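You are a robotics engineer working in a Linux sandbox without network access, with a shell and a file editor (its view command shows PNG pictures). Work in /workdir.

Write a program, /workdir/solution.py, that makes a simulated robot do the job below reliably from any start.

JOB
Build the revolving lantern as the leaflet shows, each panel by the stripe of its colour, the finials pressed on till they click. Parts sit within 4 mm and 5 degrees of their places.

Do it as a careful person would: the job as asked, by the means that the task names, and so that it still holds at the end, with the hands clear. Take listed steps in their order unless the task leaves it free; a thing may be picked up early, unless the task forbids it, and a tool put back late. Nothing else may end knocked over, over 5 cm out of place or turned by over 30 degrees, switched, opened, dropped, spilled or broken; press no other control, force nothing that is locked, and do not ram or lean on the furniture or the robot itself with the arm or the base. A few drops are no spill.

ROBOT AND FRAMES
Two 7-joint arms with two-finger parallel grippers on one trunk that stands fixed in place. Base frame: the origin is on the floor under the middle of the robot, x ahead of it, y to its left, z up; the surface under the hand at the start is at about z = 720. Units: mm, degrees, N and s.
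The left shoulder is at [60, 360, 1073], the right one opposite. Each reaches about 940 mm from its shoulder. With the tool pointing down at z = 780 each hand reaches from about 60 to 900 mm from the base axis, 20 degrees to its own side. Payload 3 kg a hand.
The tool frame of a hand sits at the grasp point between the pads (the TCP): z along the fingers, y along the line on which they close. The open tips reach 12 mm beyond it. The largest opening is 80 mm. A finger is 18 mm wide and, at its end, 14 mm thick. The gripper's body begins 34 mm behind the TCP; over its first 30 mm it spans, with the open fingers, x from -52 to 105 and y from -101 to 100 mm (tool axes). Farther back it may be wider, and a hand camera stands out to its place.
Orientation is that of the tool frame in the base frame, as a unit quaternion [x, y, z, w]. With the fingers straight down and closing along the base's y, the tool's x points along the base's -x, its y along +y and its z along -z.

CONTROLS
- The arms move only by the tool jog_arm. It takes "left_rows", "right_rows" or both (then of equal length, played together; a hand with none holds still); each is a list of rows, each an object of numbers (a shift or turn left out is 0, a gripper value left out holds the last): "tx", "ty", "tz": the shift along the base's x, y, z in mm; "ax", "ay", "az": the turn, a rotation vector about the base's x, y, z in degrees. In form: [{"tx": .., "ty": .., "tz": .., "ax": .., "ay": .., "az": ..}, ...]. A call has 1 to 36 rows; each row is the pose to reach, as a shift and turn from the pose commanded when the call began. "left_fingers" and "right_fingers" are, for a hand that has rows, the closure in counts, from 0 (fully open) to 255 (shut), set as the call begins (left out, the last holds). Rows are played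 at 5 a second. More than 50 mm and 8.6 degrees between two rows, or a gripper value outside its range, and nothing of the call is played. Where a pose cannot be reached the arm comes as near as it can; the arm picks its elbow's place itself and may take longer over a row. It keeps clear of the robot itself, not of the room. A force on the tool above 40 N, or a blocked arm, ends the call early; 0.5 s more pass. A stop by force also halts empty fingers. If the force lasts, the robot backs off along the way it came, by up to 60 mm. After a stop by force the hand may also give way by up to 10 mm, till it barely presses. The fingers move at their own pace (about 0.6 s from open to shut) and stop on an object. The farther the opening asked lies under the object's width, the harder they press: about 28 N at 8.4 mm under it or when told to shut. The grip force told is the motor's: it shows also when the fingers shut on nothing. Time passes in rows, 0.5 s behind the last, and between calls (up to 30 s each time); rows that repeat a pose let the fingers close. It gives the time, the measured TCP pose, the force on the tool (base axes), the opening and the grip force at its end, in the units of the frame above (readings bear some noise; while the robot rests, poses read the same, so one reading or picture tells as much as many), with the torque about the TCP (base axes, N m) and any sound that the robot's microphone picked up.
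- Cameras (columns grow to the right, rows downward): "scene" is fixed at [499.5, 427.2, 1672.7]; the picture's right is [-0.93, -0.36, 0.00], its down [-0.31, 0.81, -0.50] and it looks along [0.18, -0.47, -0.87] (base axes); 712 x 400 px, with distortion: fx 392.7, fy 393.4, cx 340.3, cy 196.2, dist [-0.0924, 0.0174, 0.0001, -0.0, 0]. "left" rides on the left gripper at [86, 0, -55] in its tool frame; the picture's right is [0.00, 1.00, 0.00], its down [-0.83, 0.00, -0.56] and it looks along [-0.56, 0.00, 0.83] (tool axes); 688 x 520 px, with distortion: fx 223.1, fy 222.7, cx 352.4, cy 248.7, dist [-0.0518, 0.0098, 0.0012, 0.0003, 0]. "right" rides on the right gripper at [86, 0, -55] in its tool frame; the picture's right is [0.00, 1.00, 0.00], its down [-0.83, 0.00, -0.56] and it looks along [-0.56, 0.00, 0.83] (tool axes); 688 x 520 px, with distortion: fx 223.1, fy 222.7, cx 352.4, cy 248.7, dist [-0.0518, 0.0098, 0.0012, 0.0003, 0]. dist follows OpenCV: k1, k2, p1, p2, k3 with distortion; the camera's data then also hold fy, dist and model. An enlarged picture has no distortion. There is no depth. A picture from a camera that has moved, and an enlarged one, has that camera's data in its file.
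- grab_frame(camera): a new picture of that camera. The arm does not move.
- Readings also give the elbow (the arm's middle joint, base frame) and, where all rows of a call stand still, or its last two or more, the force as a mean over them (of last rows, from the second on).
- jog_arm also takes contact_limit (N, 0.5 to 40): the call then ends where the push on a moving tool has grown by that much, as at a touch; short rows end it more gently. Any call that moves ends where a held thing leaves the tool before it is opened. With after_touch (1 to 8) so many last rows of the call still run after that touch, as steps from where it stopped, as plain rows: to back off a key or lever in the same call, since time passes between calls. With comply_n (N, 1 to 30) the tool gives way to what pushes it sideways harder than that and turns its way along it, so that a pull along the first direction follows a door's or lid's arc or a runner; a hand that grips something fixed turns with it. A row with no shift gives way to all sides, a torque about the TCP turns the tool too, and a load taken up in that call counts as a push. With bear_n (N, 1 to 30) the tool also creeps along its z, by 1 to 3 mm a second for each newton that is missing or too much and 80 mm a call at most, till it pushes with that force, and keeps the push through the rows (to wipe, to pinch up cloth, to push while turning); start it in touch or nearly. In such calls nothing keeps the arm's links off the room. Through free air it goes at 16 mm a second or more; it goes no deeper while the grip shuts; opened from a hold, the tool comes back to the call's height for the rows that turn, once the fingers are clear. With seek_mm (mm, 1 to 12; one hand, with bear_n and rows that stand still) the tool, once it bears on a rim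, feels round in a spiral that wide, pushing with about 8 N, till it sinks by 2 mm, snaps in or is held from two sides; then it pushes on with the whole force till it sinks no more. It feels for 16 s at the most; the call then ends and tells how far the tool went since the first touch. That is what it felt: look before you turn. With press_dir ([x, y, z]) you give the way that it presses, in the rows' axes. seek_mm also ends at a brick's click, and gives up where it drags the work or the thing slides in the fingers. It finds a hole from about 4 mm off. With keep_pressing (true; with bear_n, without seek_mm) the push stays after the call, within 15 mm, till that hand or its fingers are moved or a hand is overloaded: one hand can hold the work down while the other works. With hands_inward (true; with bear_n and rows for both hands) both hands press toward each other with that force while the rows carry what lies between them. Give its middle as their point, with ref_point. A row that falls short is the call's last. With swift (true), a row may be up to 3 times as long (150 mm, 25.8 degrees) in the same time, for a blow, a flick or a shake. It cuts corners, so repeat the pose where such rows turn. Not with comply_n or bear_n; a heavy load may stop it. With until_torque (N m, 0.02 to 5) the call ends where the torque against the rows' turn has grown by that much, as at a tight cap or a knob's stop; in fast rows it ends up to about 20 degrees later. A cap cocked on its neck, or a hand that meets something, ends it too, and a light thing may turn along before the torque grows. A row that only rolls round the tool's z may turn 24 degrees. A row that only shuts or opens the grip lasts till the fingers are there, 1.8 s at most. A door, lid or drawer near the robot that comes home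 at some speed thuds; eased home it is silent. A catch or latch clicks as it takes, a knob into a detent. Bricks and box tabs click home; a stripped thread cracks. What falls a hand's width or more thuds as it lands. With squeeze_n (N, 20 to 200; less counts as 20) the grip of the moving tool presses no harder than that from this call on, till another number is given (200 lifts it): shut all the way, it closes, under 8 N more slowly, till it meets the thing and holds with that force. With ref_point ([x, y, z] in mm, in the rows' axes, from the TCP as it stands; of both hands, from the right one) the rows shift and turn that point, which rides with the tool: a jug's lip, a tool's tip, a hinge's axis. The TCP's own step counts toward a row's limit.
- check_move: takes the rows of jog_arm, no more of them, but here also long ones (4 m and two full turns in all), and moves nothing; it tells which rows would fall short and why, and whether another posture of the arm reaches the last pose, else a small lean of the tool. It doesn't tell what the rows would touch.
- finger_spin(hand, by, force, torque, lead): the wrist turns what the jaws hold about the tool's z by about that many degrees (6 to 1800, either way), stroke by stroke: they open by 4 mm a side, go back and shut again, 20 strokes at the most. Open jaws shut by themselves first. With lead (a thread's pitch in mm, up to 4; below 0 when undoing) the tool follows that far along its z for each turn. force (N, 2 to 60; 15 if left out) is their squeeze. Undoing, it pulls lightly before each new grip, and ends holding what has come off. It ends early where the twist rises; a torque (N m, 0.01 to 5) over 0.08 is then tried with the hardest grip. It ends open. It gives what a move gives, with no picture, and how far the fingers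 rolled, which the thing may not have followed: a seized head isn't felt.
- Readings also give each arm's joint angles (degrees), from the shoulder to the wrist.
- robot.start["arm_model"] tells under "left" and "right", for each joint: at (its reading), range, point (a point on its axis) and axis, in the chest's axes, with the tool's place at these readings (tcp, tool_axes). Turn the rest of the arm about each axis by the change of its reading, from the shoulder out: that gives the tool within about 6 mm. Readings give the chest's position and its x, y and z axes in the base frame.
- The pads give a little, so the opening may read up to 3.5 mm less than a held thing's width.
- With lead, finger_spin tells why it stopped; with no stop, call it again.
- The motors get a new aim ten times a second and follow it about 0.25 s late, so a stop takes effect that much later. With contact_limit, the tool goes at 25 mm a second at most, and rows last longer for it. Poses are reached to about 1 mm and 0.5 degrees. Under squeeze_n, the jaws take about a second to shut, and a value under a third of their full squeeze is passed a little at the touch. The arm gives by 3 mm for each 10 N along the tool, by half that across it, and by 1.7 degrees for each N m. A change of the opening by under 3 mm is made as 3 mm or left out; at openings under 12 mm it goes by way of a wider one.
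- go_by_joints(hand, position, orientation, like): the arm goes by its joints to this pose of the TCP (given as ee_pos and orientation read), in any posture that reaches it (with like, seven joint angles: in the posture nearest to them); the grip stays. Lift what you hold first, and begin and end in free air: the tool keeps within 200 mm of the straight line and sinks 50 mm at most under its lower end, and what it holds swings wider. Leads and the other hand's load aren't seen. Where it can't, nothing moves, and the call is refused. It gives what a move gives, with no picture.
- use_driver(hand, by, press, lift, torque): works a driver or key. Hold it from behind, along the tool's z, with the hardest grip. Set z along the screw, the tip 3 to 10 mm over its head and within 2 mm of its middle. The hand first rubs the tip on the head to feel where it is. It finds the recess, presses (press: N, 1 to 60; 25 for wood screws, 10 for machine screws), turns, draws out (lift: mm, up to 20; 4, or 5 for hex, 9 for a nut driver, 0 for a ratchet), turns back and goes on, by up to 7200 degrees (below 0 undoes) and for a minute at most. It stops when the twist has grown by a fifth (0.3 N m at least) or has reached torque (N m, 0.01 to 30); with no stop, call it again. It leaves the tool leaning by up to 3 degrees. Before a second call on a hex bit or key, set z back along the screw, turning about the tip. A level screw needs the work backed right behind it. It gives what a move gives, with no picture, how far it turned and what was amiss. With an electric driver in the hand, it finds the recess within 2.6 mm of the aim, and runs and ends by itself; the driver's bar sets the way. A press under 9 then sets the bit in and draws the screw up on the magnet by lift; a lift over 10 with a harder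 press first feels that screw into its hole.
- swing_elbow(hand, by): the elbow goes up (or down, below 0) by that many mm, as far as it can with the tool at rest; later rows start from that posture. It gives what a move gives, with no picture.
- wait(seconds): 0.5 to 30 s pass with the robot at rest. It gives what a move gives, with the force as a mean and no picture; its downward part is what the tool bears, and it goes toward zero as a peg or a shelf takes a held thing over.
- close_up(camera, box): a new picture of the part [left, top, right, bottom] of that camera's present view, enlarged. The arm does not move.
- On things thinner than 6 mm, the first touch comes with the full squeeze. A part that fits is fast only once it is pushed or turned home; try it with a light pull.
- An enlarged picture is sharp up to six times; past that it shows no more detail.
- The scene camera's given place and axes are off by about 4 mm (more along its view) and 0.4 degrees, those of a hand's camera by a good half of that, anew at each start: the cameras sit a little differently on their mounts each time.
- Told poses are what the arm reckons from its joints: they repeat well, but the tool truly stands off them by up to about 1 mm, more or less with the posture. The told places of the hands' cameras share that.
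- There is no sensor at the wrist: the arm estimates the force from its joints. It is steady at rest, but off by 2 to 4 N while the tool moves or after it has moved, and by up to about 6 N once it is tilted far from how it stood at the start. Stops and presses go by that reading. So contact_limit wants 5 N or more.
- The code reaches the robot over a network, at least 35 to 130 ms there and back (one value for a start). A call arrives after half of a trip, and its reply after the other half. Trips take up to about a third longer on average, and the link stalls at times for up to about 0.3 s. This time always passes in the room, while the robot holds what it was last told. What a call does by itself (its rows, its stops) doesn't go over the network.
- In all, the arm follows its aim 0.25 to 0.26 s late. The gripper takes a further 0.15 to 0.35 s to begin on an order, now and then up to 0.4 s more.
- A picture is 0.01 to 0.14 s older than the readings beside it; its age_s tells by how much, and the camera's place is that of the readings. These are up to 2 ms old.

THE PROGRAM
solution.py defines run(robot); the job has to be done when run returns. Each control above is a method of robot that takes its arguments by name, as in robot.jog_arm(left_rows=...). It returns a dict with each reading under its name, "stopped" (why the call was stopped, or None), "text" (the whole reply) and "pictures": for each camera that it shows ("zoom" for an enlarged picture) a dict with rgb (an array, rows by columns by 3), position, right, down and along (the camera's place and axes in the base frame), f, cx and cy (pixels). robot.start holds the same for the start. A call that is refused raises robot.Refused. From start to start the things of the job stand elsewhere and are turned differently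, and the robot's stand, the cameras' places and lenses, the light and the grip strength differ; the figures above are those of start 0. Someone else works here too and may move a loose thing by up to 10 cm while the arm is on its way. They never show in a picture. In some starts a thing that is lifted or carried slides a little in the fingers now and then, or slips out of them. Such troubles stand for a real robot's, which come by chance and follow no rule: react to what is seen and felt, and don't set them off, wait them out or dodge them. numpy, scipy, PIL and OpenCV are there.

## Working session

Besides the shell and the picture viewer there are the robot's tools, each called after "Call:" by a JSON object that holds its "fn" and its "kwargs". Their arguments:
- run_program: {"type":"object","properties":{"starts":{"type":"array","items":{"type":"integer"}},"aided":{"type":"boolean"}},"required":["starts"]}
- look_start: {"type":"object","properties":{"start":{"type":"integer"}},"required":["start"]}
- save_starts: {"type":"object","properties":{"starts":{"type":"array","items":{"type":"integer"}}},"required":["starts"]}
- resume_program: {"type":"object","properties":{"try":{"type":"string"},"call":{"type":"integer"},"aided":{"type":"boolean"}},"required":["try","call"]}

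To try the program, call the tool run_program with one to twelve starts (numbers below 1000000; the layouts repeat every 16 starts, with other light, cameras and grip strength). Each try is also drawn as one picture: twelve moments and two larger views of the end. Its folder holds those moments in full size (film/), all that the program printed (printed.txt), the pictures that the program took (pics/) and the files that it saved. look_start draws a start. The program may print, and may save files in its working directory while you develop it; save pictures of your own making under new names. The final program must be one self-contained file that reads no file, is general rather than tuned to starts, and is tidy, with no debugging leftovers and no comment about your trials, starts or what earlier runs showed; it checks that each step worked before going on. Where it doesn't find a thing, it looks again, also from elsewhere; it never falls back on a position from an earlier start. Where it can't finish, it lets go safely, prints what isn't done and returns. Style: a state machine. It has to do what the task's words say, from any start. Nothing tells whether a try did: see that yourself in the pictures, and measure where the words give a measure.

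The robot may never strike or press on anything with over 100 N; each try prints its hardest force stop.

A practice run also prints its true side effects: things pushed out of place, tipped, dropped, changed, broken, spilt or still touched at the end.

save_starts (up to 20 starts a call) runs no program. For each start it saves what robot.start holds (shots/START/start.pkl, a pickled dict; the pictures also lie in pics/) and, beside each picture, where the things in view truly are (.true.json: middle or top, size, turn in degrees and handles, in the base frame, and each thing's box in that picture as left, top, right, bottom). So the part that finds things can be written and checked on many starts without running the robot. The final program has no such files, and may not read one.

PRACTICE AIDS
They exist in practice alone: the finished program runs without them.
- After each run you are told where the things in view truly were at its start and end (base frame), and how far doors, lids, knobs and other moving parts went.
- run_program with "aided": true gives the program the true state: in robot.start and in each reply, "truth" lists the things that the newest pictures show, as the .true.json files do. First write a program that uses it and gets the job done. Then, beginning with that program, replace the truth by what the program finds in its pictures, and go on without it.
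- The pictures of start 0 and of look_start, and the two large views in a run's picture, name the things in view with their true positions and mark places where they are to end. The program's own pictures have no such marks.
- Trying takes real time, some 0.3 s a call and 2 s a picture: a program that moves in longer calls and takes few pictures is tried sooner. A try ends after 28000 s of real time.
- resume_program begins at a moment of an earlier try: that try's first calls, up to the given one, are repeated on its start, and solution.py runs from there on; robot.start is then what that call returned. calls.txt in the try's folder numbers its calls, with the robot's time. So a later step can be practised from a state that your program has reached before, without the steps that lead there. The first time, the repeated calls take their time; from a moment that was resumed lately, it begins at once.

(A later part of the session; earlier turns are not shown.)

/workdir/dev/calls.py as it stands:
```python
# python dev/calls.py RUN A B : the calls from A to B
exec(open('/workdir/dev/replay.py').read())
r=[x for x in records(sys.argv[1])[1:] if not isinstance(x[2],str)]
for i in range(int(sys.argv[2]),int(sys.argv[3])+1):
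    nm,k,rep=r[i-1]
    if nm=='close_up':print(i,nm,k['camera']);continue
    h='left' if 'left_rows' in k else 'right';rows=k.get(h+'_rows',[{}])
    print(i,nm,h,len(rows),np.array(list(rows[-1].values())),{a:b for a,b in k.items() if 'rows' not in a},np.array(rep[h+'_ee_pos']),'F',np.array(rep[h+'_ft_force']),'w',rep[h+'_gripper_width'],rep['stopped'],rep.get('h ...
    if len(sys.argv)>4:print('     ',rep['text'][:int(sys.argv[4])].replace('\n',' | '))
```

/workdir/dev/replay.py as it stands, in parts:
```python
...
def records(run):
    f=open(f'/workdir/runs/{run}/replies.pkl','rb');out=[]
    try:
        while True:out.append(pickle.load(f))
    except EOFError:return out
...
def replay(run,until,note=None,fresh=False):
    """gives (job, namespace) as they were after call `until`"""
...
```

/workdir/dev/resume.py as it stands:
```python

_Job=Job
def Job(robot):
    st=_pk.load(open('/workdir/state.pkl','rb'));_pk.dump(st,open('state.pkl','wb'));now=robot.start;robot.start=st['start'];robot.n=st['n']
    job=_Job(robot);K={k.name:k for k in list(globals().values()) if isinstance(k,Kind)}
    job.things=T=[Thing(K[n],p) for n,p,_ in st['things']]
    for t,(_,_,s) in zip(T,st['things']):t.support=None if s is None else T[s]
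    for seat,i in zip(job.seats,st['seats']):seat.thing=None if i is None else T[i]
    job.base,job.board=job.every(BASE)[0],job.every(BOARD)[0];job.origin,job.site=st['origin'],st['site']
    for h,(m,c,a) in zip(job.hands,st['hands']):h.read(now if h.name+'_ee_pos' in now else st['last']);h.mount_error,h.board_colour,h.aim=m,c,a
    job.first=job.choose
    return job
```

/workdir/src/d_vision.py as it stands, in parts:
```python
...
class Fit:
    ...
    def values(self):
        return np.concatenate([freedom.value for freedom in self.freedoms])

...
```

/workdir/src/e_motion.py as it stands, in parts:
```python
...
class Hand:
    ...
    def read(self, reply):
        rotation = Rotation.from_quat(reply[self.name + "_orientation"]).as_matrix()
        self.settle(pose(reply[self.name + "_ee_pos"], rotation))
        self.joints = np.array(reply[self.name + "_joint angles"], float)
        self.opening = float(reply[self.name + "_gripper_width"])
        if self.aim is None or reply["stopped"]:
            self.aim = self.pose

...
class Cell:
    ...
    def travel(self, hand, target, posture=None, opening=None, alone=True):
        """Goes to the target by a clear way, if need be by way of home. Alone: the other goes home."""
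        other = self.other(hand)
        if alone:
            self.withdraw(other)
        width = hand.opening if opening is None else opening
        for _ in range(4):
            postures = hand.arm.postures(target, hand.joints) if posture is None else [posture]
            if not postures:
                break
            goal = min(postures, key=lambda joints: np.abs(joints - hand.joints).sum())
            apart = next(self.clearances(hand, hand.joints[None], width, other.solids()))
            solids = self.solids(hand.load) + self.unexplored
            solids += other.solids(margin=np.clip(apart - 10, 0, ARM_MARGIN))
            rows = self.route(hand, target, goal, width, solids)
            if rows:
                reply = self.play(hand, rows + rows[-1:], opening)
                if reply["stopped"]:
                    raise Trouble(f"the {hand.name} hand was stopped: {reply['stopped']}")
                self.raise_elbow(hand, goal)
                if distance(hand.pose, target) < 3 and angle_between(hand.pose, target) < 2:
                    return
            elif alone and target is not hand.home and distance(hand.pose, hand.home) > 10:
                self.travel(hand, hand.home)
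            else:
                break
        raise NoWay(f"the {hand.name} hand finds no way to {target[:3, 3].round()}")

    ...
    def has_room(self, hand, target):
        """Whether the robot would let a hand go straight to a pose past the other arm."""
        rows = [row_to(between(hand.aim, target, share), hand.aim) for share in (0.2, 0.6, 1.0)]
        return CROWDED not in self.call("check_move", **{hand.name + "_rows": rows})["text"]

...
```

View /workdir/runs/019_start41/film.png

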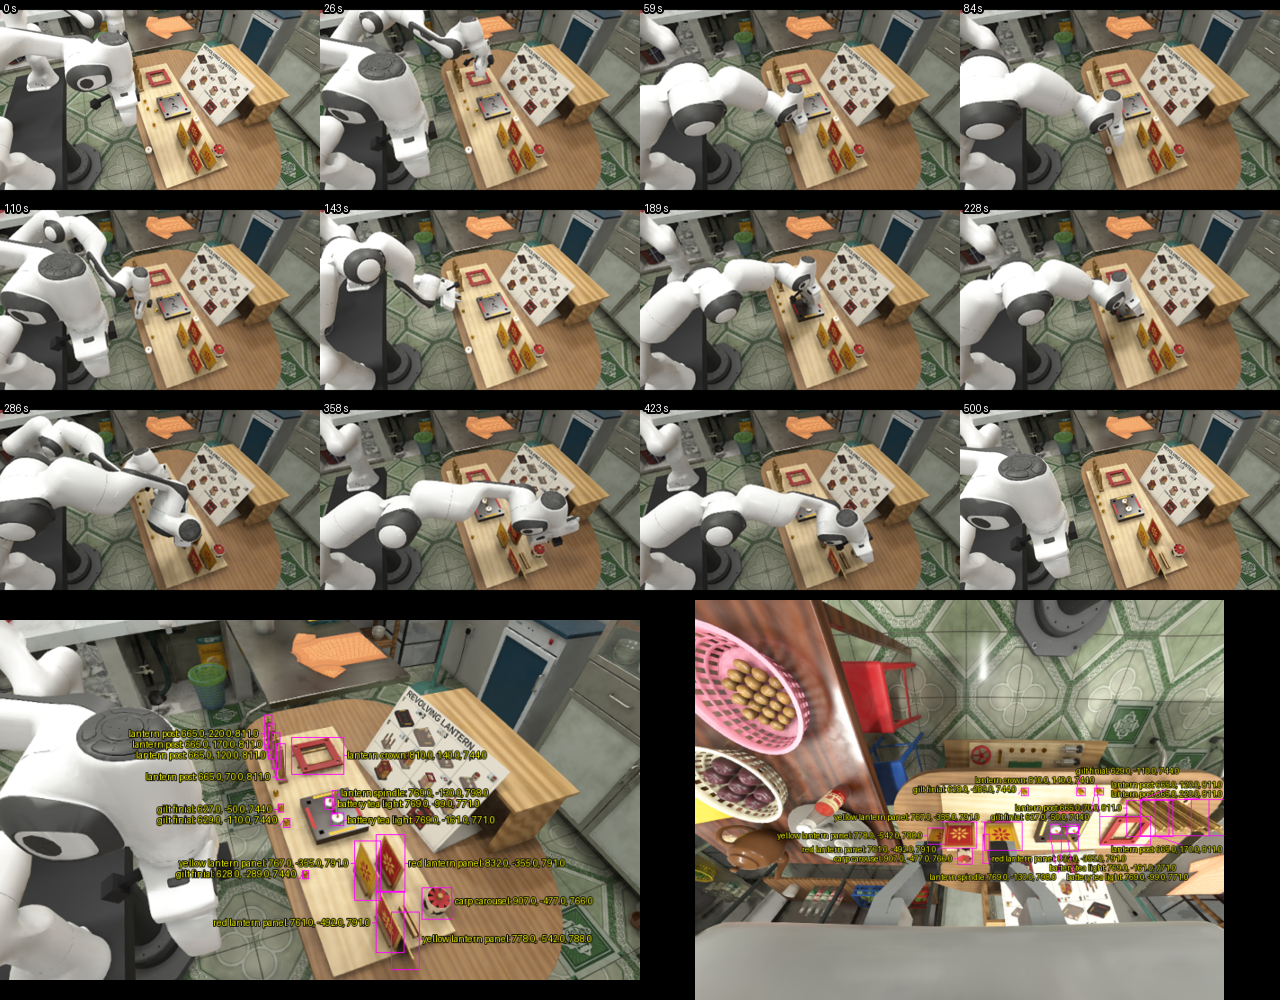

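View /workdir/runs/019_start41/ov/194_confirm.jpg

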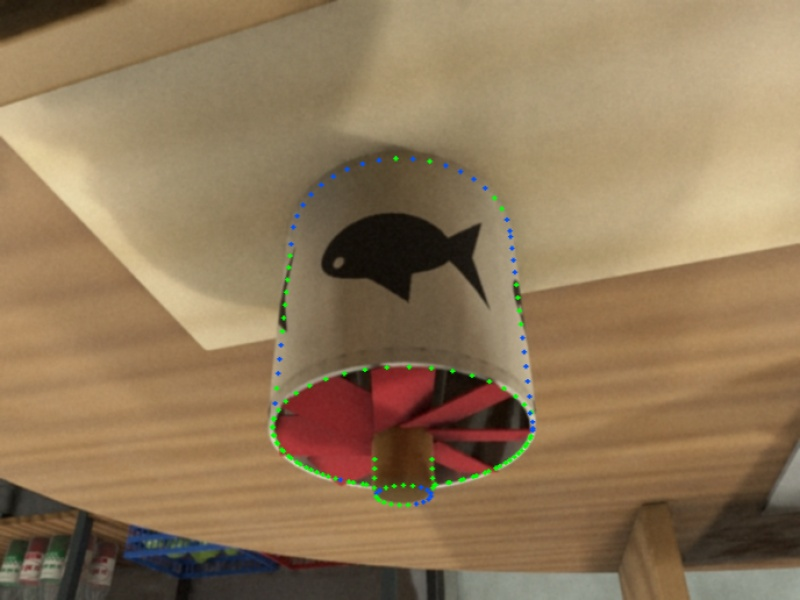

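View /workdir/runs/019_start41/ov/206_found.jpg

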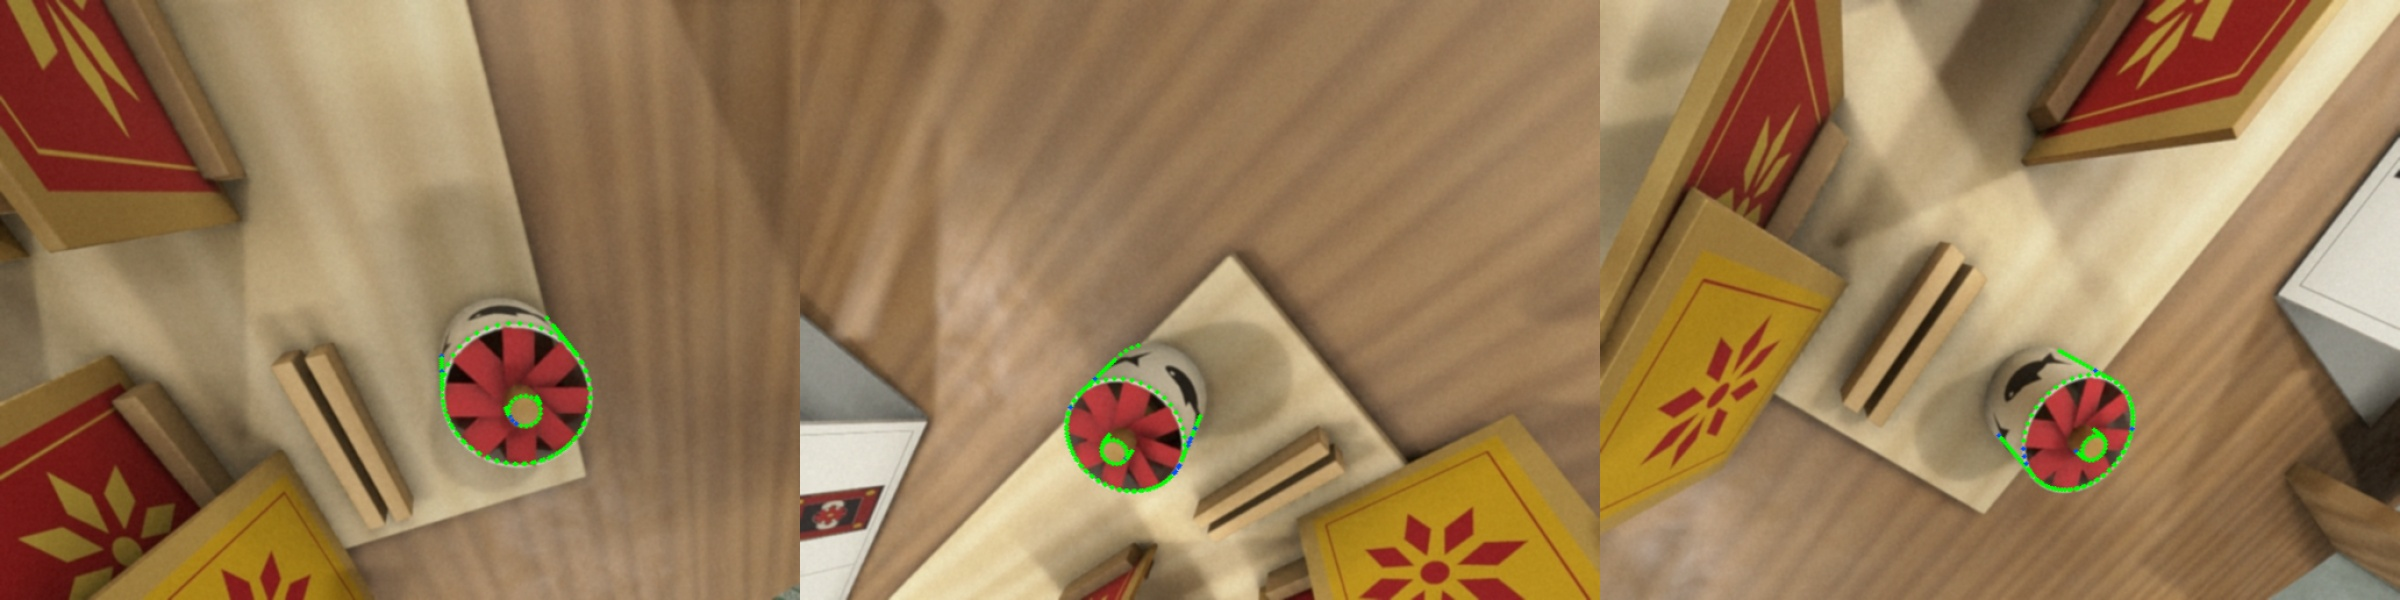

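```bash
cd /workdir && python dev/calls.py 019_start40 45 49 0 | cut -c1-200; python dev/calls.py 019_start40 61 64 0| cut -c1-200; python dev/calls.py 019_start40 75 78 0| cut -c1-200; python dev/calls.py 019_start43 29 32 0| cut -c1-200; python dev/calls.py 019_start33 77 81 0| cut -c1-200;  ls runs/019_start40/ov; grep -n "PAD_MIDDLE\|FINGER_TIP" src/*.py | head -5; cat src/b_arm.py | sed -n 1,60p
```

```text
45 jog_arm left 23 [ 12.6 -75.2  66.3  35.3  69.3 144. ] {'left_fingers': 147} [671.4 -91.8 853.9] F [-1.7 -0.9 -1.4] w 33.8 None None
      
46 jog_arm left 4 [ -1.4 -11.9 -66.1   2.1   6.1   8.3] {'left_fingers': 147} [ 669.7 -103.8  787.7] F [-1.2 -2.3 -1.1] w 33.8 None None
      
47 close_up left
48 jog_arm left 7 [  1.6  -0.5 -40.3   1.4  -0.7  -1.3] {'contact_limit': 8.0} [ 670.6 -105.   769.5] F [-1.7 -1.5 -1.7] w 33.8 stopped in row 4 (left hand): the force on the tool changed by as much a
      
49 jog_arm left 3 [ 0.   0.  18.4  0.   0.   0. ] {'contact_limit': 14.0} [ 670.9 -103.5  787.8] F [-2.  -1.3 -1.6] w 33.8 None None
      
61 jog_arm left 20 [ 252.  -572.6 -332.8   -9.7   -5.2 -122.8] {'left_fingers': 147} [ 672.6 -102.7  787.5] F [-1.2 -1.4 -0.2] w 33.8 None None
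      
62 close_up left
63 jog_arm left 7 [  0.2  -0.6 -37.6  -1.2   0.8  -0.2] {'contact_limit': 8.0} [ 674.3 -103.8  755.2] F [-1.7 -0.2  1.6] w 33.8 stopped in row 7 (left hand): the force on the tool changed by as much a
      
64 jog_arm left 5 [ 0.   0.  32.1  0.   0.   0. ] {'contact_limit': 14.0} [ 673.6 -103.7  786.9] F [-0.3 -1.1 -1.6] w 33.8 None None
      
75 jog_arm right 25 [ -8.6 139.8 -79.5  -4.   -8.4 164.2] {'right_fingers': 147} [ 671.  -104.   787.1] F [ 0.2 -2.1  0.3] w 33.5 None None
      
76 close_up right
77 jog_arm right 7 [  0.6  -0.1 -38.9   0.1  -0.   -0.3] {'contact_limit': 8.0} [ 671.4 -104.   767. ] F [-2.2 -1.   0. ] w 33.5 stopped in row 5 (right hand): the force on the tool changed by as much
      
78 jog_arm right 3 [ 0.   0.  20.3  0.   0.   0. ] {'contact_limit': 14.0} [ 671.3 -104.2  787.3] F [-0.5 -2.3  0.2] w 33.5 None None
      
29 jog_arm left 11 [ -37.3 -238.8 -313.7    2.8  -22.3   -5.4] {'left_fingers': 147} [639.5 -63.8 786.3] F [ 0.1 -1.7 -0.5] w 33.6 None None
      
30 close_up left
31 jog_arm left 7 [ -1.3  -0.5 -41.2   0.1  -0.6   0.4] {'contact_limit': 8.0} [638.5 -65.2 747.6] F [-1.3 -1.9  4.8] w 33.3 None None
      
32 jog_arm left 5 [ 0.   0.  38.7  0.   0.   0. ] {'contact_limit': 14.0} [638.3 -64.9 783.8] F [-0.4 -2.  -2.3] w 33.6 None None
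      
77 jog_arm right 26 [ 189.5  -11.5   16.2   94.4  -11.9 -138.4] {'right_fingers': 102} [ 815.3 -130.2  805.4] F [-0.1  0.   0.2] w 48.6 None None
      
78 close_up right
79 jog_arm right 4 [  0.1  -0.5 -27.9  -0.2  -0.3  -0.1] {'contact_limit': 7.0} [ 815.9 -131.   777.7] F [-1.   0.9  0.6] w 48.6 None None
      
80 jog_arm right 8 [  0.   0. -14.   0.   0.   0.] {'contact_limit': 7.0} [ 816.  -130.9  769.2] F [-2.   0.3  0.4] w 48.6 stopped in row 8 (right hand): the force on the tool changed by as much as wa
      
81 jog_arm right 5 [ 0.   0.  36.9  0.   0.   0. ] {'contact_limit': 14.0} [ 816.5 -131.6  806.3] F [-0.4 -0.6  0.5] w 48.6 None None
      
032_confirm.jpg
041_aside.jpg
044_confirm.jpg
047_confirm.jpg
059_found.jpg
062_confirm.jpg
074_found.jpg
076_confirm.jpg
087_found.jpg
090_confirm.jpg
102_found.jpg
104_confirm.jpg
115_found.jpg
118_confirm.jpg
130_found.jpg
133_confirm.jpg
src/b_arm.py:4:FINGER_TIP = 12.0          # how far the pads reach beyond the TCP
src/b_arm.py:5:PAD_MIDDLE = 3.0           # where the middle of the pads lies along the tool
src/b_arm.py:22:    sections = [(9, (0, 14), (-6, 8)), (7, (0, 14), (8, FINGER_TIP)), (9.5, (7, 20), (-15, -6)),
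src/c_parts.py:109:            result.append(Grip(pose(point - PAD_MIDDLE * rotation[:, 2], rotation), width, cost))
src/c_parts.py:180:        lowest = turn((0, -lean, 0)) @ (-7 * np.sign(lean), 0, PAD_MIDDLE - FINGER_TIP)
# ----------------------------------------------------------------------------------------------
# The shape and the kinematics of an arm.
# ----------------------------------------------------------------------------------------------
FINGER_TIP = 12.0          # how far the pads reach beyond the TCP
PAD_MIDDLE = 3.0           # where the middle of the pads lies along the tool
WRIST_BACK = 207.0         # from the TCP back to the level of the wrist
WRIST_ASIDE = 88.0         # from the tool's axis to the middle of the wrist
WRIST_REACH = 715.0        # from the shoulder to the wrist, a little short of full stretch
PALM = [box((-17, 17), (-98, 98), (-44, -34)), box((-23, 23), (-101, 101), (-68, -42)),
        box((-29, 29), (-104, 101), (-100, -68)), box((-52, -28), (-14, 14), (-83, -41)),
        box((28, 55), (-7, 7), (-96, -70)), box((55, 75), (-7, 7), (-84, -58)),
        cylinder(45, (-160, -106)), box((-36, 36), (20, 88), (-148, -106)),
        box((-12, 12), (-106, -30), (-116, -100))]
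CAMERA_BODY = box((72, 107), (-21, 21), (-77, -38))
PALM_SKIN = np.vstack([solid.skin(9.0) for solid in PALM + [CAMERA_BODY]])
PALM_SKIN = PALM_SKIN[np.min([solid.gap(PALM_SKIN) for solid in PALM], 0) > -1.0]
PALM_CORNERS = PALM_SKIN[np.unique((PALM_SKIN @ np.vstack([circle(16) + z * UP for z in (0.3, 0.8, 2)]).T).argmax(0))]


def finger_solids(opening):
    """Both fingers in the tool frame, at an opening."""
    sections = [(9, (0, 14), (-6, 8)), (7, (0, 14), (8, FINGER_TIP)), (9.5, (7, 20), (-15, -6)),
                (10, (11, 26), (-34, -15))]
    return [box((-half, half), side * (opening / 2 + np.array(y)), z)
            for side in (-1, 1) for half, y, z in sections]


FINGER_SKIN = np.vstack([solid.skin(5.0) for solid in finger_solids(0.2)])


def finger_skin(opening):
    return FINGER_SKIN + np.outer(np.sign(FINGER_SKIN[:, 1]), (0, opening / 2, 0))


class Kinematics:
    """Joint angles to poses and back, for many postures at once."""

    def __init__(self, start, hand):
        model = start["arm_model"][hand]
        chest = pose(start["chest position"], np.array(start["chest axes"], float).T)
        self.zero = np.array(model["at"], float)
        self.limits = np.array(model["range"], float)
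        self.points = apply(chest, model["point"])
        self.axes = np.array([chest[:3, :3] @ unit(axis) for axis in model["axis"]])
        axes = Rotation.from_matrix(np.array(model["tool_axes"], float).T).as_matrix()
        self.tool = chest @ pose(model["tcp"], axes)
        self.shoulder = self.points[1]
        self.side = math.copysign(1.0, self.shoulder[1])
        self.crosses = np.array([np.cross(np.eye(3), axis) for axis in self.axes])

    def forward(self, joints):
        """Tool poses, and a point on and the direction of each joint's axis."""
        angles = np.radians(np.atleast_2d(joints) - self.zero)
        rotation, shift = np.tile(np.eye(3), (len(angles), 1, 1)), np.zeros((len(angles), 3))
        points, axes = [], []
        for i, cross in enumerate(self.crosses):
            points.append(rotation @ self.points[i] + shift)
            axes.append(rotation @ self.axes[i])
            angle = angles[:, i, None, None]
            rotation = rotation @ (np.eye(3) + np.sin(angle) * cross
```

View /workdir/runs/019_start40/film.png

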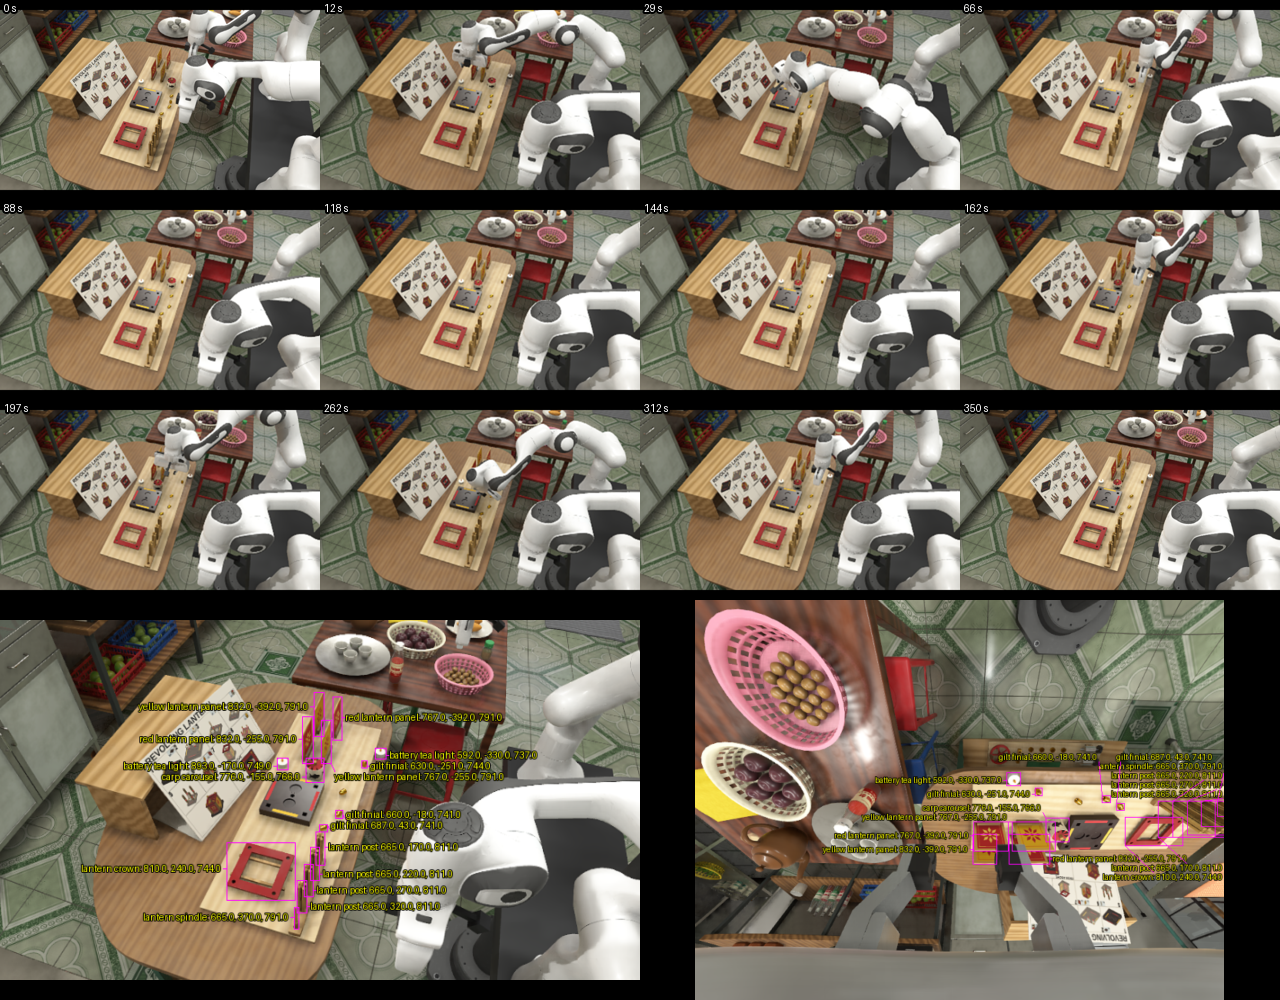

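```bash
cd /workdir && python dev/calls.py 019_start39 386 451 0 | grep -v "^ *$" | cut -c1-190; ls runs/019_start39/ov | sed -n '/^38/,/^47/p' | tr '\n' ' '; grep -n "^#\?4[0-5][0-9] \|^#\?39[0-9] " runs/019_start39/log.txt | grep -v state | cut -c1-200 | head -40
```

```text
386 jog_arm left 22 [  13.6  399.7   80.6 -102.5  -30.7  128.6] {} [ 552.5   39.7 1053.5] F [ 0.4 -4.2 -2.2] w 34.8 None None
387 jog_arm right 15 [-282.5 -410.1  211.3    0.1   -0.2  -89.9] {} [ 420.  -469.7 1119.5] F [ 0.2 -1.3  0.1] w 19.6 None None
388 jog_arm left 21 [-28.8 377.1  62.9 -93.9 -34.3 128.5] {} [ 523.4  417.3 1116.2] F [-0.6 -3.  -2.4] w 34.8 None None
389 jog_arm left 12 [-103.7   53.2    3.6  -34.   -10.8   77.9] {} [ 420.1  470.2 1119.1] F [-0.2 -1.7  1.4] w 34.8 None None
390 jog_arm right 13 [ 284.3  165.  -239.8   -3.8   -3.9   90.1] {'right_fingers': 194} [ 704.1 -304.6  879.6] F [-0.4 -1.4 -0.6] w 19.6 None None
391 close_up right
392 jog_arm right 7 [  4.   -0.9 -39.8   0.    0.1  -0.1] {'contact_limit': 8.0} [ 708.4 -305.6  840.1] F [ 0.4 -1.2  0.3] w 19.6 None None
393 jog_arm right 1 [0. 0. 0. 0. 0. 0.] {'right_fingers': 255} [ 708.  -305.5  840.1] F [-1.8 -1.6  0.6] w 2.4 None None
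394 jog_arm right 5 [-3.4  0.  39.9  0.   0.   0. ] {'contact_limit': 14.0} [ 704.6 -305.6  879.8] F [ 0.9 -2.  -0.8] w 2.4 None None
395 jog_arm right 17 [ 56.4 168.2 138.4   3.6   3.8 -90. ] {} [ 761.1 -137.6 1018.3] F [ 0.6 -1.5  0.7] w 2.4 None None
396 jog_arm left 16 [ 338.7 -424.6 -189.9  -49.    45.3   84.9] {} [758.9  45.9 929.1] F [-0.9  0.9  5. ] w 34.8 None None
385_gauge.jpg 391_confirm.jpg 399_gauge.jpg 403_gauge.jpg 410_gauge.jpg 415_gauge.jpg 420_gauge.jpg 425_gauge.jpg 434_gauge.jpg 438_gauge.jpg 445_gauge.jpg 451_gauge.jpg 456_confirm.jpg 464_gauge.jpg 468_gauge.jpg 475_gauge.jpg 168:#391 confirm quality 0.79 moved [ 0.4 -0.9  0. ]
169:#393 grip width 2.40 off [-0.3  0.4 -0.3]
170:#399 gauge q 0.67 fq 0.66 own [-1.3 -1.1 -2.2 -0.2 -0.4  0.2] whole [-0.1  0.1 -0.4  0.2]
171:#403 gauge q 0.67 fq 0.69 own [-0.7 -0.2 -4.6  0.1  0.1  0.2] whole [ 0.2  0.1 -0.8 -0. ]
172:#407 lined off [-0.  -0.3  1.6] turn [-0.1  0.2  0.4]
173:#410 gauge q 0.67 fq 0.67 own [ 0.1  0.1  0.2 -0.1 -0.1 -0.2] whole [-0.1 -0.1  0.4  0. ]
174:#410 enter depth 5.26 F [ 2.2 -0.1  1.7]
176:#412 lower left [0.  0.3 4.6]
177:#415 gauge q 0.62 fq 0.62 own [ 0.  -0.1  0.1 -0.8  0.1  0.1] whole [-0.5 -0.6  0.4 -0.1]
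178:#417 lower left [0.9 0.5 4. ]
179:#420 gauge q 0.60 fq 0.60 own [-0.   0.2 -1.1  0.2 -0.  -0.1] whole [-0.2  0.3  0.1 -0. ]
180:#422 lower left [0.6 0.3 5. ]
181:#425 gauge q 0.54 fq 0.61 own [ 0.3  0.1  1.  -0.9 -0.7  0.1] whole [-0.2 -0.   0.3  0. ]
182:#426 PRINT Trouble: a yellow panel sticks in its seat.
183:#426 recover
184:#434 gauge q 0.53 fq 0.61 own [0.8 1.3 4.  0.7 0.7 0.1] whole [1.  0.1 0.4 0.2]
186:#438 gauge q 0.60 fq 0.65 own [ 0.7 -0.1 -0.6  1.   0.  -0. ] whole [ 0.1  0.3 -0.  -0.1]
188:#442 lined off [0.3 0.  1.2] turn [ 0.3 -0.4  0.1]
189:#445 gauge q 0.57 fq 0.63 own [ 0.4  0.3 -1.   0.3  1.6 -0.1] whole [-0.1 -0.6 -0.  -0.3]
190:#445 enter depth 2.99 F [ 0.2 -1.9  0.7]
191:#447 lower left [-0.6  0.2  1.9]
192:#451 gauge q 0.67 fq 0.70 own [ 1.5 -1.3  0.7 -0.7  0.8 -0.1] whole [-0.1  0.5 -0.2  0.2]
193:#451 inspect off 1.49 turned 1.97 at [  1.3 -59.4  28.6]
194:#451 task crown [ -0.2 269.6  11.7] tilt 0 left c2.3 to [  0.2   0.1 148.1] tilt 0 z [-0.  -1.7 -9.8] [-0.  -1.7 -9.8] t=774 real=1660 cpu=141
195:#456 confirm quality 0.60 moved [ 0.1 -1.  -0.1]
196:#458 grip width 25.20 off [0.2 0.  0.6]Traceback (most recent call last):
  File "/workdir/dev/calls.py", line 8, in <module>
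    print(i,nm,h,len(rows),np.array(list(rows[-1].values())),{a:b for a,b in k.items() if 'rows' not in a},np.array(rep[h+'_ee_pos']),'F',np.array(rep[h+'_ft_force']),'w',rep[h+'_gripper_width'],rep['stopped'],rep.get('heard'))
                                                                                                                    ~~~^^^^^^^^^^^^^
KeyError: 'right_ee_pos'
```

```bash
cd /workdir && cat dev/calls.py; sed -i "s/if rows:/if rows and h+'_ee_pos' in rep:/" dev/calls.py; cat > dev/calls.py <<'E'
import sys,pickle,numpy as np
sys.path.insert(0,'/workdir/dev')
from replay import records
np.set_printoptions(precision=1,suppress=True,linewidth=200)
run,a,b=sys.argv[1],int(sys.argv[2]),int(sys.argv[3]); n=int(sys.argv[4]) if len(sys.argv)>4 else 0
for i,rec in enumerate(records('/workdir/runs/'+run)):
    if a<=i<=b:
        print(i,[type(x) for x in rec] if i==a and n<0 else '',end=' ')
        break
E
sed -n 1,40p dev/replay.py
```

```text
# python dev/calls.py RUN A B : the calls from A to B
exec(open('/workdir/dev/replay.py').read())
r=[x for x in records(sys.argv[1])[1:] if not isinstance(x[2],str)]
for i in range(int(sys.argv[2]),int(sys.argv[3])+1):
    nm,k,rep=r[i-1]
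    if nm=='close_up':print(i,nm,k['camera']);continue
    h='left' if 'left_rows' in k else 'right';rows=k.get(h+'_rows',[{}])
    print(i,nm,h,len(rows),np.array(list(rows[-1].values())),{a:b for a,b in k.items() if 'rows' not in a},np.array(rep[h+'_ee_pos']),'F',np.array(rep[h+'_ft_force']),'w',rep[h+'_gripper_width'],rep['stopped'],rep.get('heard'))
    if len(sys.argv)>4:print('     ',rep['text'][:int(sys.argv[4])].replace('\n',' | '))
import os;os.environ['OMP_NUM_THREADS']=os.environ['OPENBLAS_NUM_THREADS']='1'
import pickle,glob,sys,time,json,cv2,numpy as np
np.set_printoptions(suppress=True,precision=1,linewidth=200)
class Stop(BaseException):pass
def records(run):
    f=open(f'/workdir/runs/{run}/replies.pkl','rb');out=[]
    try:
        while True:out.append(pickle.load(f))
    except EOFError:return out
class Replay:
    class Refused(Exception):pass
    def __init__(s,run,until):
        s.run=run;r=records(run);s.start=r[0];s.rec=r[1:];s.i=0;s.n=0;s.until=until;s.t=0;s.files=sorted(glob.glob(f'/workdir/runs/{run}/pics/*_zoom.png'),key=lambda f:int(f.split('/')[-1].split('_')[0]))
        k=sum(x[0]=='close_up' and not isinstance(x[2],str) for x in s.rec);s.files=s.files[len(s.files)-k:]
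    def __getattr__(s,name):
        def f(**k):
            if s.n>=s.until or s.i>=len(s.rec):raise Stop()
            nm,kk,reply=s.rec[s.i];s.i+=1
            if nm!=name:print('diverged at',s.n,nm,name);raise Stop()
            if isinstance(reply,str):raise s.Refused(reply)
            s.n+=1
            if name=='close_up':reply['pictures']['zoom']['rgb']=cv2.imread(s.files.pop(0))[...,::-1].copy()
            return reply
        return f
def replay(run,until,note=None,fresh=False):
    """gives (job, namespace) as they were after call `until`"""
    src=open(f'/workdir/runs/{run}/solution.py').read();src=src[:src.index('import pickle as _pk')]
    if fresh:src=''.join(open(f).read() for f in sorted(glob.glob('/workdir/src/*.py')))
    G={};exec(compile(src,'sol','exec'),G);G['print']=lambda *a:None
    if note:G['Scene'].note=note
    sp=f'/workdir/runs/{run}/state.pkl'
    if os.path.exists(sp):
        G['_pk']=pickle;exec(open('/workdir/dev/resume.py').read().replace('/workdir/state.pkl',sp).replace("_pk.dump(st,open('state.pkl','wb'))","pass"),G)
    job=G['Job'](Replay(run,until))
    try:job.run()
    except Stop:pass
    return job,G
```

```bash
cd /workdir && cat > dev/calls.py <<'E'
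# python dev/calls.py RUN A B : the calls from A to B
exec(open('/workdir/dev/replay.py').read())
r=[x for x in records(sys.argv[1])[1:] if not isinstance(x[2],str)]
for i in range(int(sys.argv[2]),min(len(r),int(sys.argv[3]))+1):
    nm,k,rep=r[i-1]
    if nm in('close_up','check_move'):continue
    h='left' if 'left_rows' in k or k.get('hand')=='left' else 'right';rows=k.get(h+'_rows',[{}])
    print(i,nm[:3],h,len(rows),np.array(list(rows[-1].values())),{a[-7:]:b for a,b in k.items() if 'rows' not in a} or '',np.array(rep[h+'_ee_pos']),'F',np.array(rep[h+'_ft_force']),'w',rep[h+'_gripper_width'],(rep['stopped'] or '')[:60].replace('stopped in ',''),rep.get('heard') or '')
    if len(sys.argv)>4:print('     ',rep['text'][:int(sys.argv[4])].replace('\n',' | '))
E
python dev/calls.py 019_start39 397 451 | cut -c1-190
python - <<'E'
import cv2,numpy as np
ims=[cv2.imread(f'/workdir/runs/019_start39/ov/{n}_gauge.jpg') for n in (410,415,425,434)]
print([i.shape for i in ims])
cv2.imwrite('/workdir/m0.jpg',np.vstack([cv2.resize(i,(1400,int(i.shape[0]*1400/i.shape[1]))) for i in ims]))
E
```

```text
400 jog right 2 [-2.1  0.1 -1.5  0.   0.   0. ]  [ 759.8 -137.5 1017.4] F [ 0.2 -2.3  0.3] w 2.4  
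401 jog right 6 [ -0.7  -0.1 -22.8   0.    0.    0. ] {'t_limit': 7.0} [ 758.9 -137.9  994.5] F [ 0.7 -1.7  0.3] w 2.4  
404 jog right 2 [-0.3  0.7 -1.5  0.   0.   0. ]  [ 758.2 -136.8  992.9] F [ 0.8 -1.2  1.1] w 2.4  
405 jog right 3 [ 0.4 -0.4 -6.6  0.   0.   0. ] {'t_limit': 7.0} [ 758.5 -137.5  986.5] F [ 0.8 -0.9  1.6] w 2.4  
406 jog right 2 [ 0.1  0.3 -1.4  0.   0.   0. ]  [ 758.6 -137.5  984.2] F [ 0.  -0.8  1.7] w 2.4  
407 jog right 2 [ 0.   0.3 -0.3  0.   0.   0. ]  [ 758.6 -137.5  984.4] F [ 0.  -0.9  1.7] w 2.4  
408 jog right 7 [ 0.   0.3 -6.6  0.   0.   0. ] {'t_limit': 7.0} [ 758.8 -136.7  977.8] F [ 2.2 -0.1  1.7] w 2.4  
411 jog right 28 [  -0.3   -0.7 -108.2    0.     0.     0. ] {'t_limit': 9.0} [ 758.7 -137.3  869.6] F [ 1.4 -1.   1.2] w 2.4  
412 jog right 6 [-0.  -0.1 -6.   0.   0.   0. ] {'t_limit': 7.0} [ 758.7 -137.1  868.2] F [ 0.6 -0.7  1.7] w 2.4 row 6 (right hand): the force on the tool changed 
413 jog right 1 [0. 0. 2. 0. 0. 0.] {'t_limit': 14.0} [ 758.5 -137.1  870.5] F [0.4 0.7 1. ] w 2.4  
416 jog right 2 [ 0.5 -0.6 -0.  -1.1  0.2  0.1] {'t_limit': 7.0} [ 758.9 -137.6  870.1] F [-1.  -0.4  1.2] w 2.4  
417 jog right 6 [ 0.  -0.2 -6.1  0.   0.   0. ] {'t_limit': 10.0} [ 759.8 -137.3  868. ] F [-1.1 -0.5  7.1] w 2.4  
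418 jog right 1 [0. 0. 2. 0. 0. 0.] {'t_limit': 14.0} [ 759.8 -137.5  868.1] F [ 0.2 -0.3  3.8] w 2.4  
421 jog right 2 [-0.9 -0.3  0.   0.   0.   0. ] {'t_limit': 10.0} [ 759.7 -137.6  868.1] F [-0.1 -0.5  4. ] w 2.4  
422 jog right 5 [-0.6 -0.2 -5.1  0.   0.   0. ] {'t_limit': 13.0} [ 759.5 -137.7  868. ] F [ 0.6 -0.2 13.1] w 2.4  
423 jog right 1 [0. 0. 2. 0. 0. 0.] {'t_limit': 14.0} [ 759.3 -137.7  868.1] F [3.2 0.8 9.3] w 2.4  
426 jog right 2 [-0.1 -0.4  0.  -0.9  0.9  0.3] {'t_limit': 13.0} [ 759.3 -137.4  868. ] F [ 1.2 -0.2  8.7] w 2.4  
427 jog right 19 [  0.    0.  150.7   0.    0.    0. ] {'t_limit': 14.0} [ 757.7 -138.2 1013.4] F [-0.3 -1.  -2.5] w 2.4  
428 jog left 16 [-338.9  423.8  190.8   48.7  -45.4  -84.8]  [ 420.   469.8 1120.2] F [-0.3 -1.7  1.1] w 34.8  
429 jog right 22 [  4.   -5.1  -1.3   0.8   0.6 164.7]  [ 761.5 -143.4 1012.4] F [-1.  -0.8  0.3] w 2.4  
430 jog right 3 [ 0.3 -0.4  0.   0.  -0.6 15. ]  [ 762.3 -144.5 1012.1] F [0.7 0.5 2.2] w 2.4  
431 jog left 16 [ 339.9 -424.9 -189.8  -49.    45.3   84.9]  [760.   45.5 930. ] F [-1.3  1.3  5.3] w 34.8  
435 jog right 4 [-0.5  7.8 -1.5 -0.6  1.1  1.6]  [ 761.4 -136.  1010.8] F [ 0.1 -1.4  0.6] w 2.4  
436 jog right 5 [  0.4   0.2 -15.7   0.    0.    0. ] {'t_limit': 7.0} [ 761.9 -134.9 1007.8] F [ 0.2 -0.2  1.8] w 2.4 row 4 (right hand): the force on the tool changed 
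439 jog right 2 [-0.6 -0.7 -1.5 -1.   0.2  0.2]  [ 762.  -136.6 1008.2] F [0.  0.1 2.5] w 2.4  
440 jog right 5 [ -0.7   1.3 -16.7   0.    0.    0. ] {'t_limit': 7.0} [ 761.3 -136.4 1006.6] F [ 0.3 -0.7  0.4] w 2.4 row 3 (right hand): the force on the tool changed 
441 jog right 3 [  0.2   0.5 -16.3   0.    0.    0. ]  [ 761.  -136.   990.8] F [ 0.4 -0.4  1.5] w 2.4  
442 jog right 2 [ 1.1  1.  -1.7  0.   0.   0. ]  [ 762.4 -135.   989.2] F [ 0.3 -2.   1.2] w 2.4  
443 jog right 6 [-0.3 -0.  -6.2  0.   0.   0. ] {'t_limit': 7.0} [ 762.2 -135.1  982.9] F [ 0.2 -1.9  0.7] w 2.4  
446 jog right 28 [  -2.9   -2.5 -109.7    0.     0.     0. ] {'t_limit': 9.0} [ 759.  -137.8  873.8] F [ 1.1 -0.1  2.3] w 2.4  
447 jog right 6 [ 0.3 -0.  -6.6  0.   0.   0. ] {'t_limit': 7.0} [ 759.3 -137.6  869.1] F [ 0.9 -1.4  6.6] w 2.4  
448 jog right 1 [0. 0. 0. 0. 0. 0.] {'fingers': 194} [ 759.3 -138.   866.9] F [-1.4 -1.6  1.1] w 19.6  
449 jog right 5 [ 0.  -0.1 40.   0.   0.   0. ] {'t_limit': 14.0} [ 759.1 -137.9  906.4] F [-0.4 -2.1 -0.3] w 19.6  
[(600, 1600, 3), (600, 1600, 3), (600, 1600, 3), (600, 1600, 3)]
```

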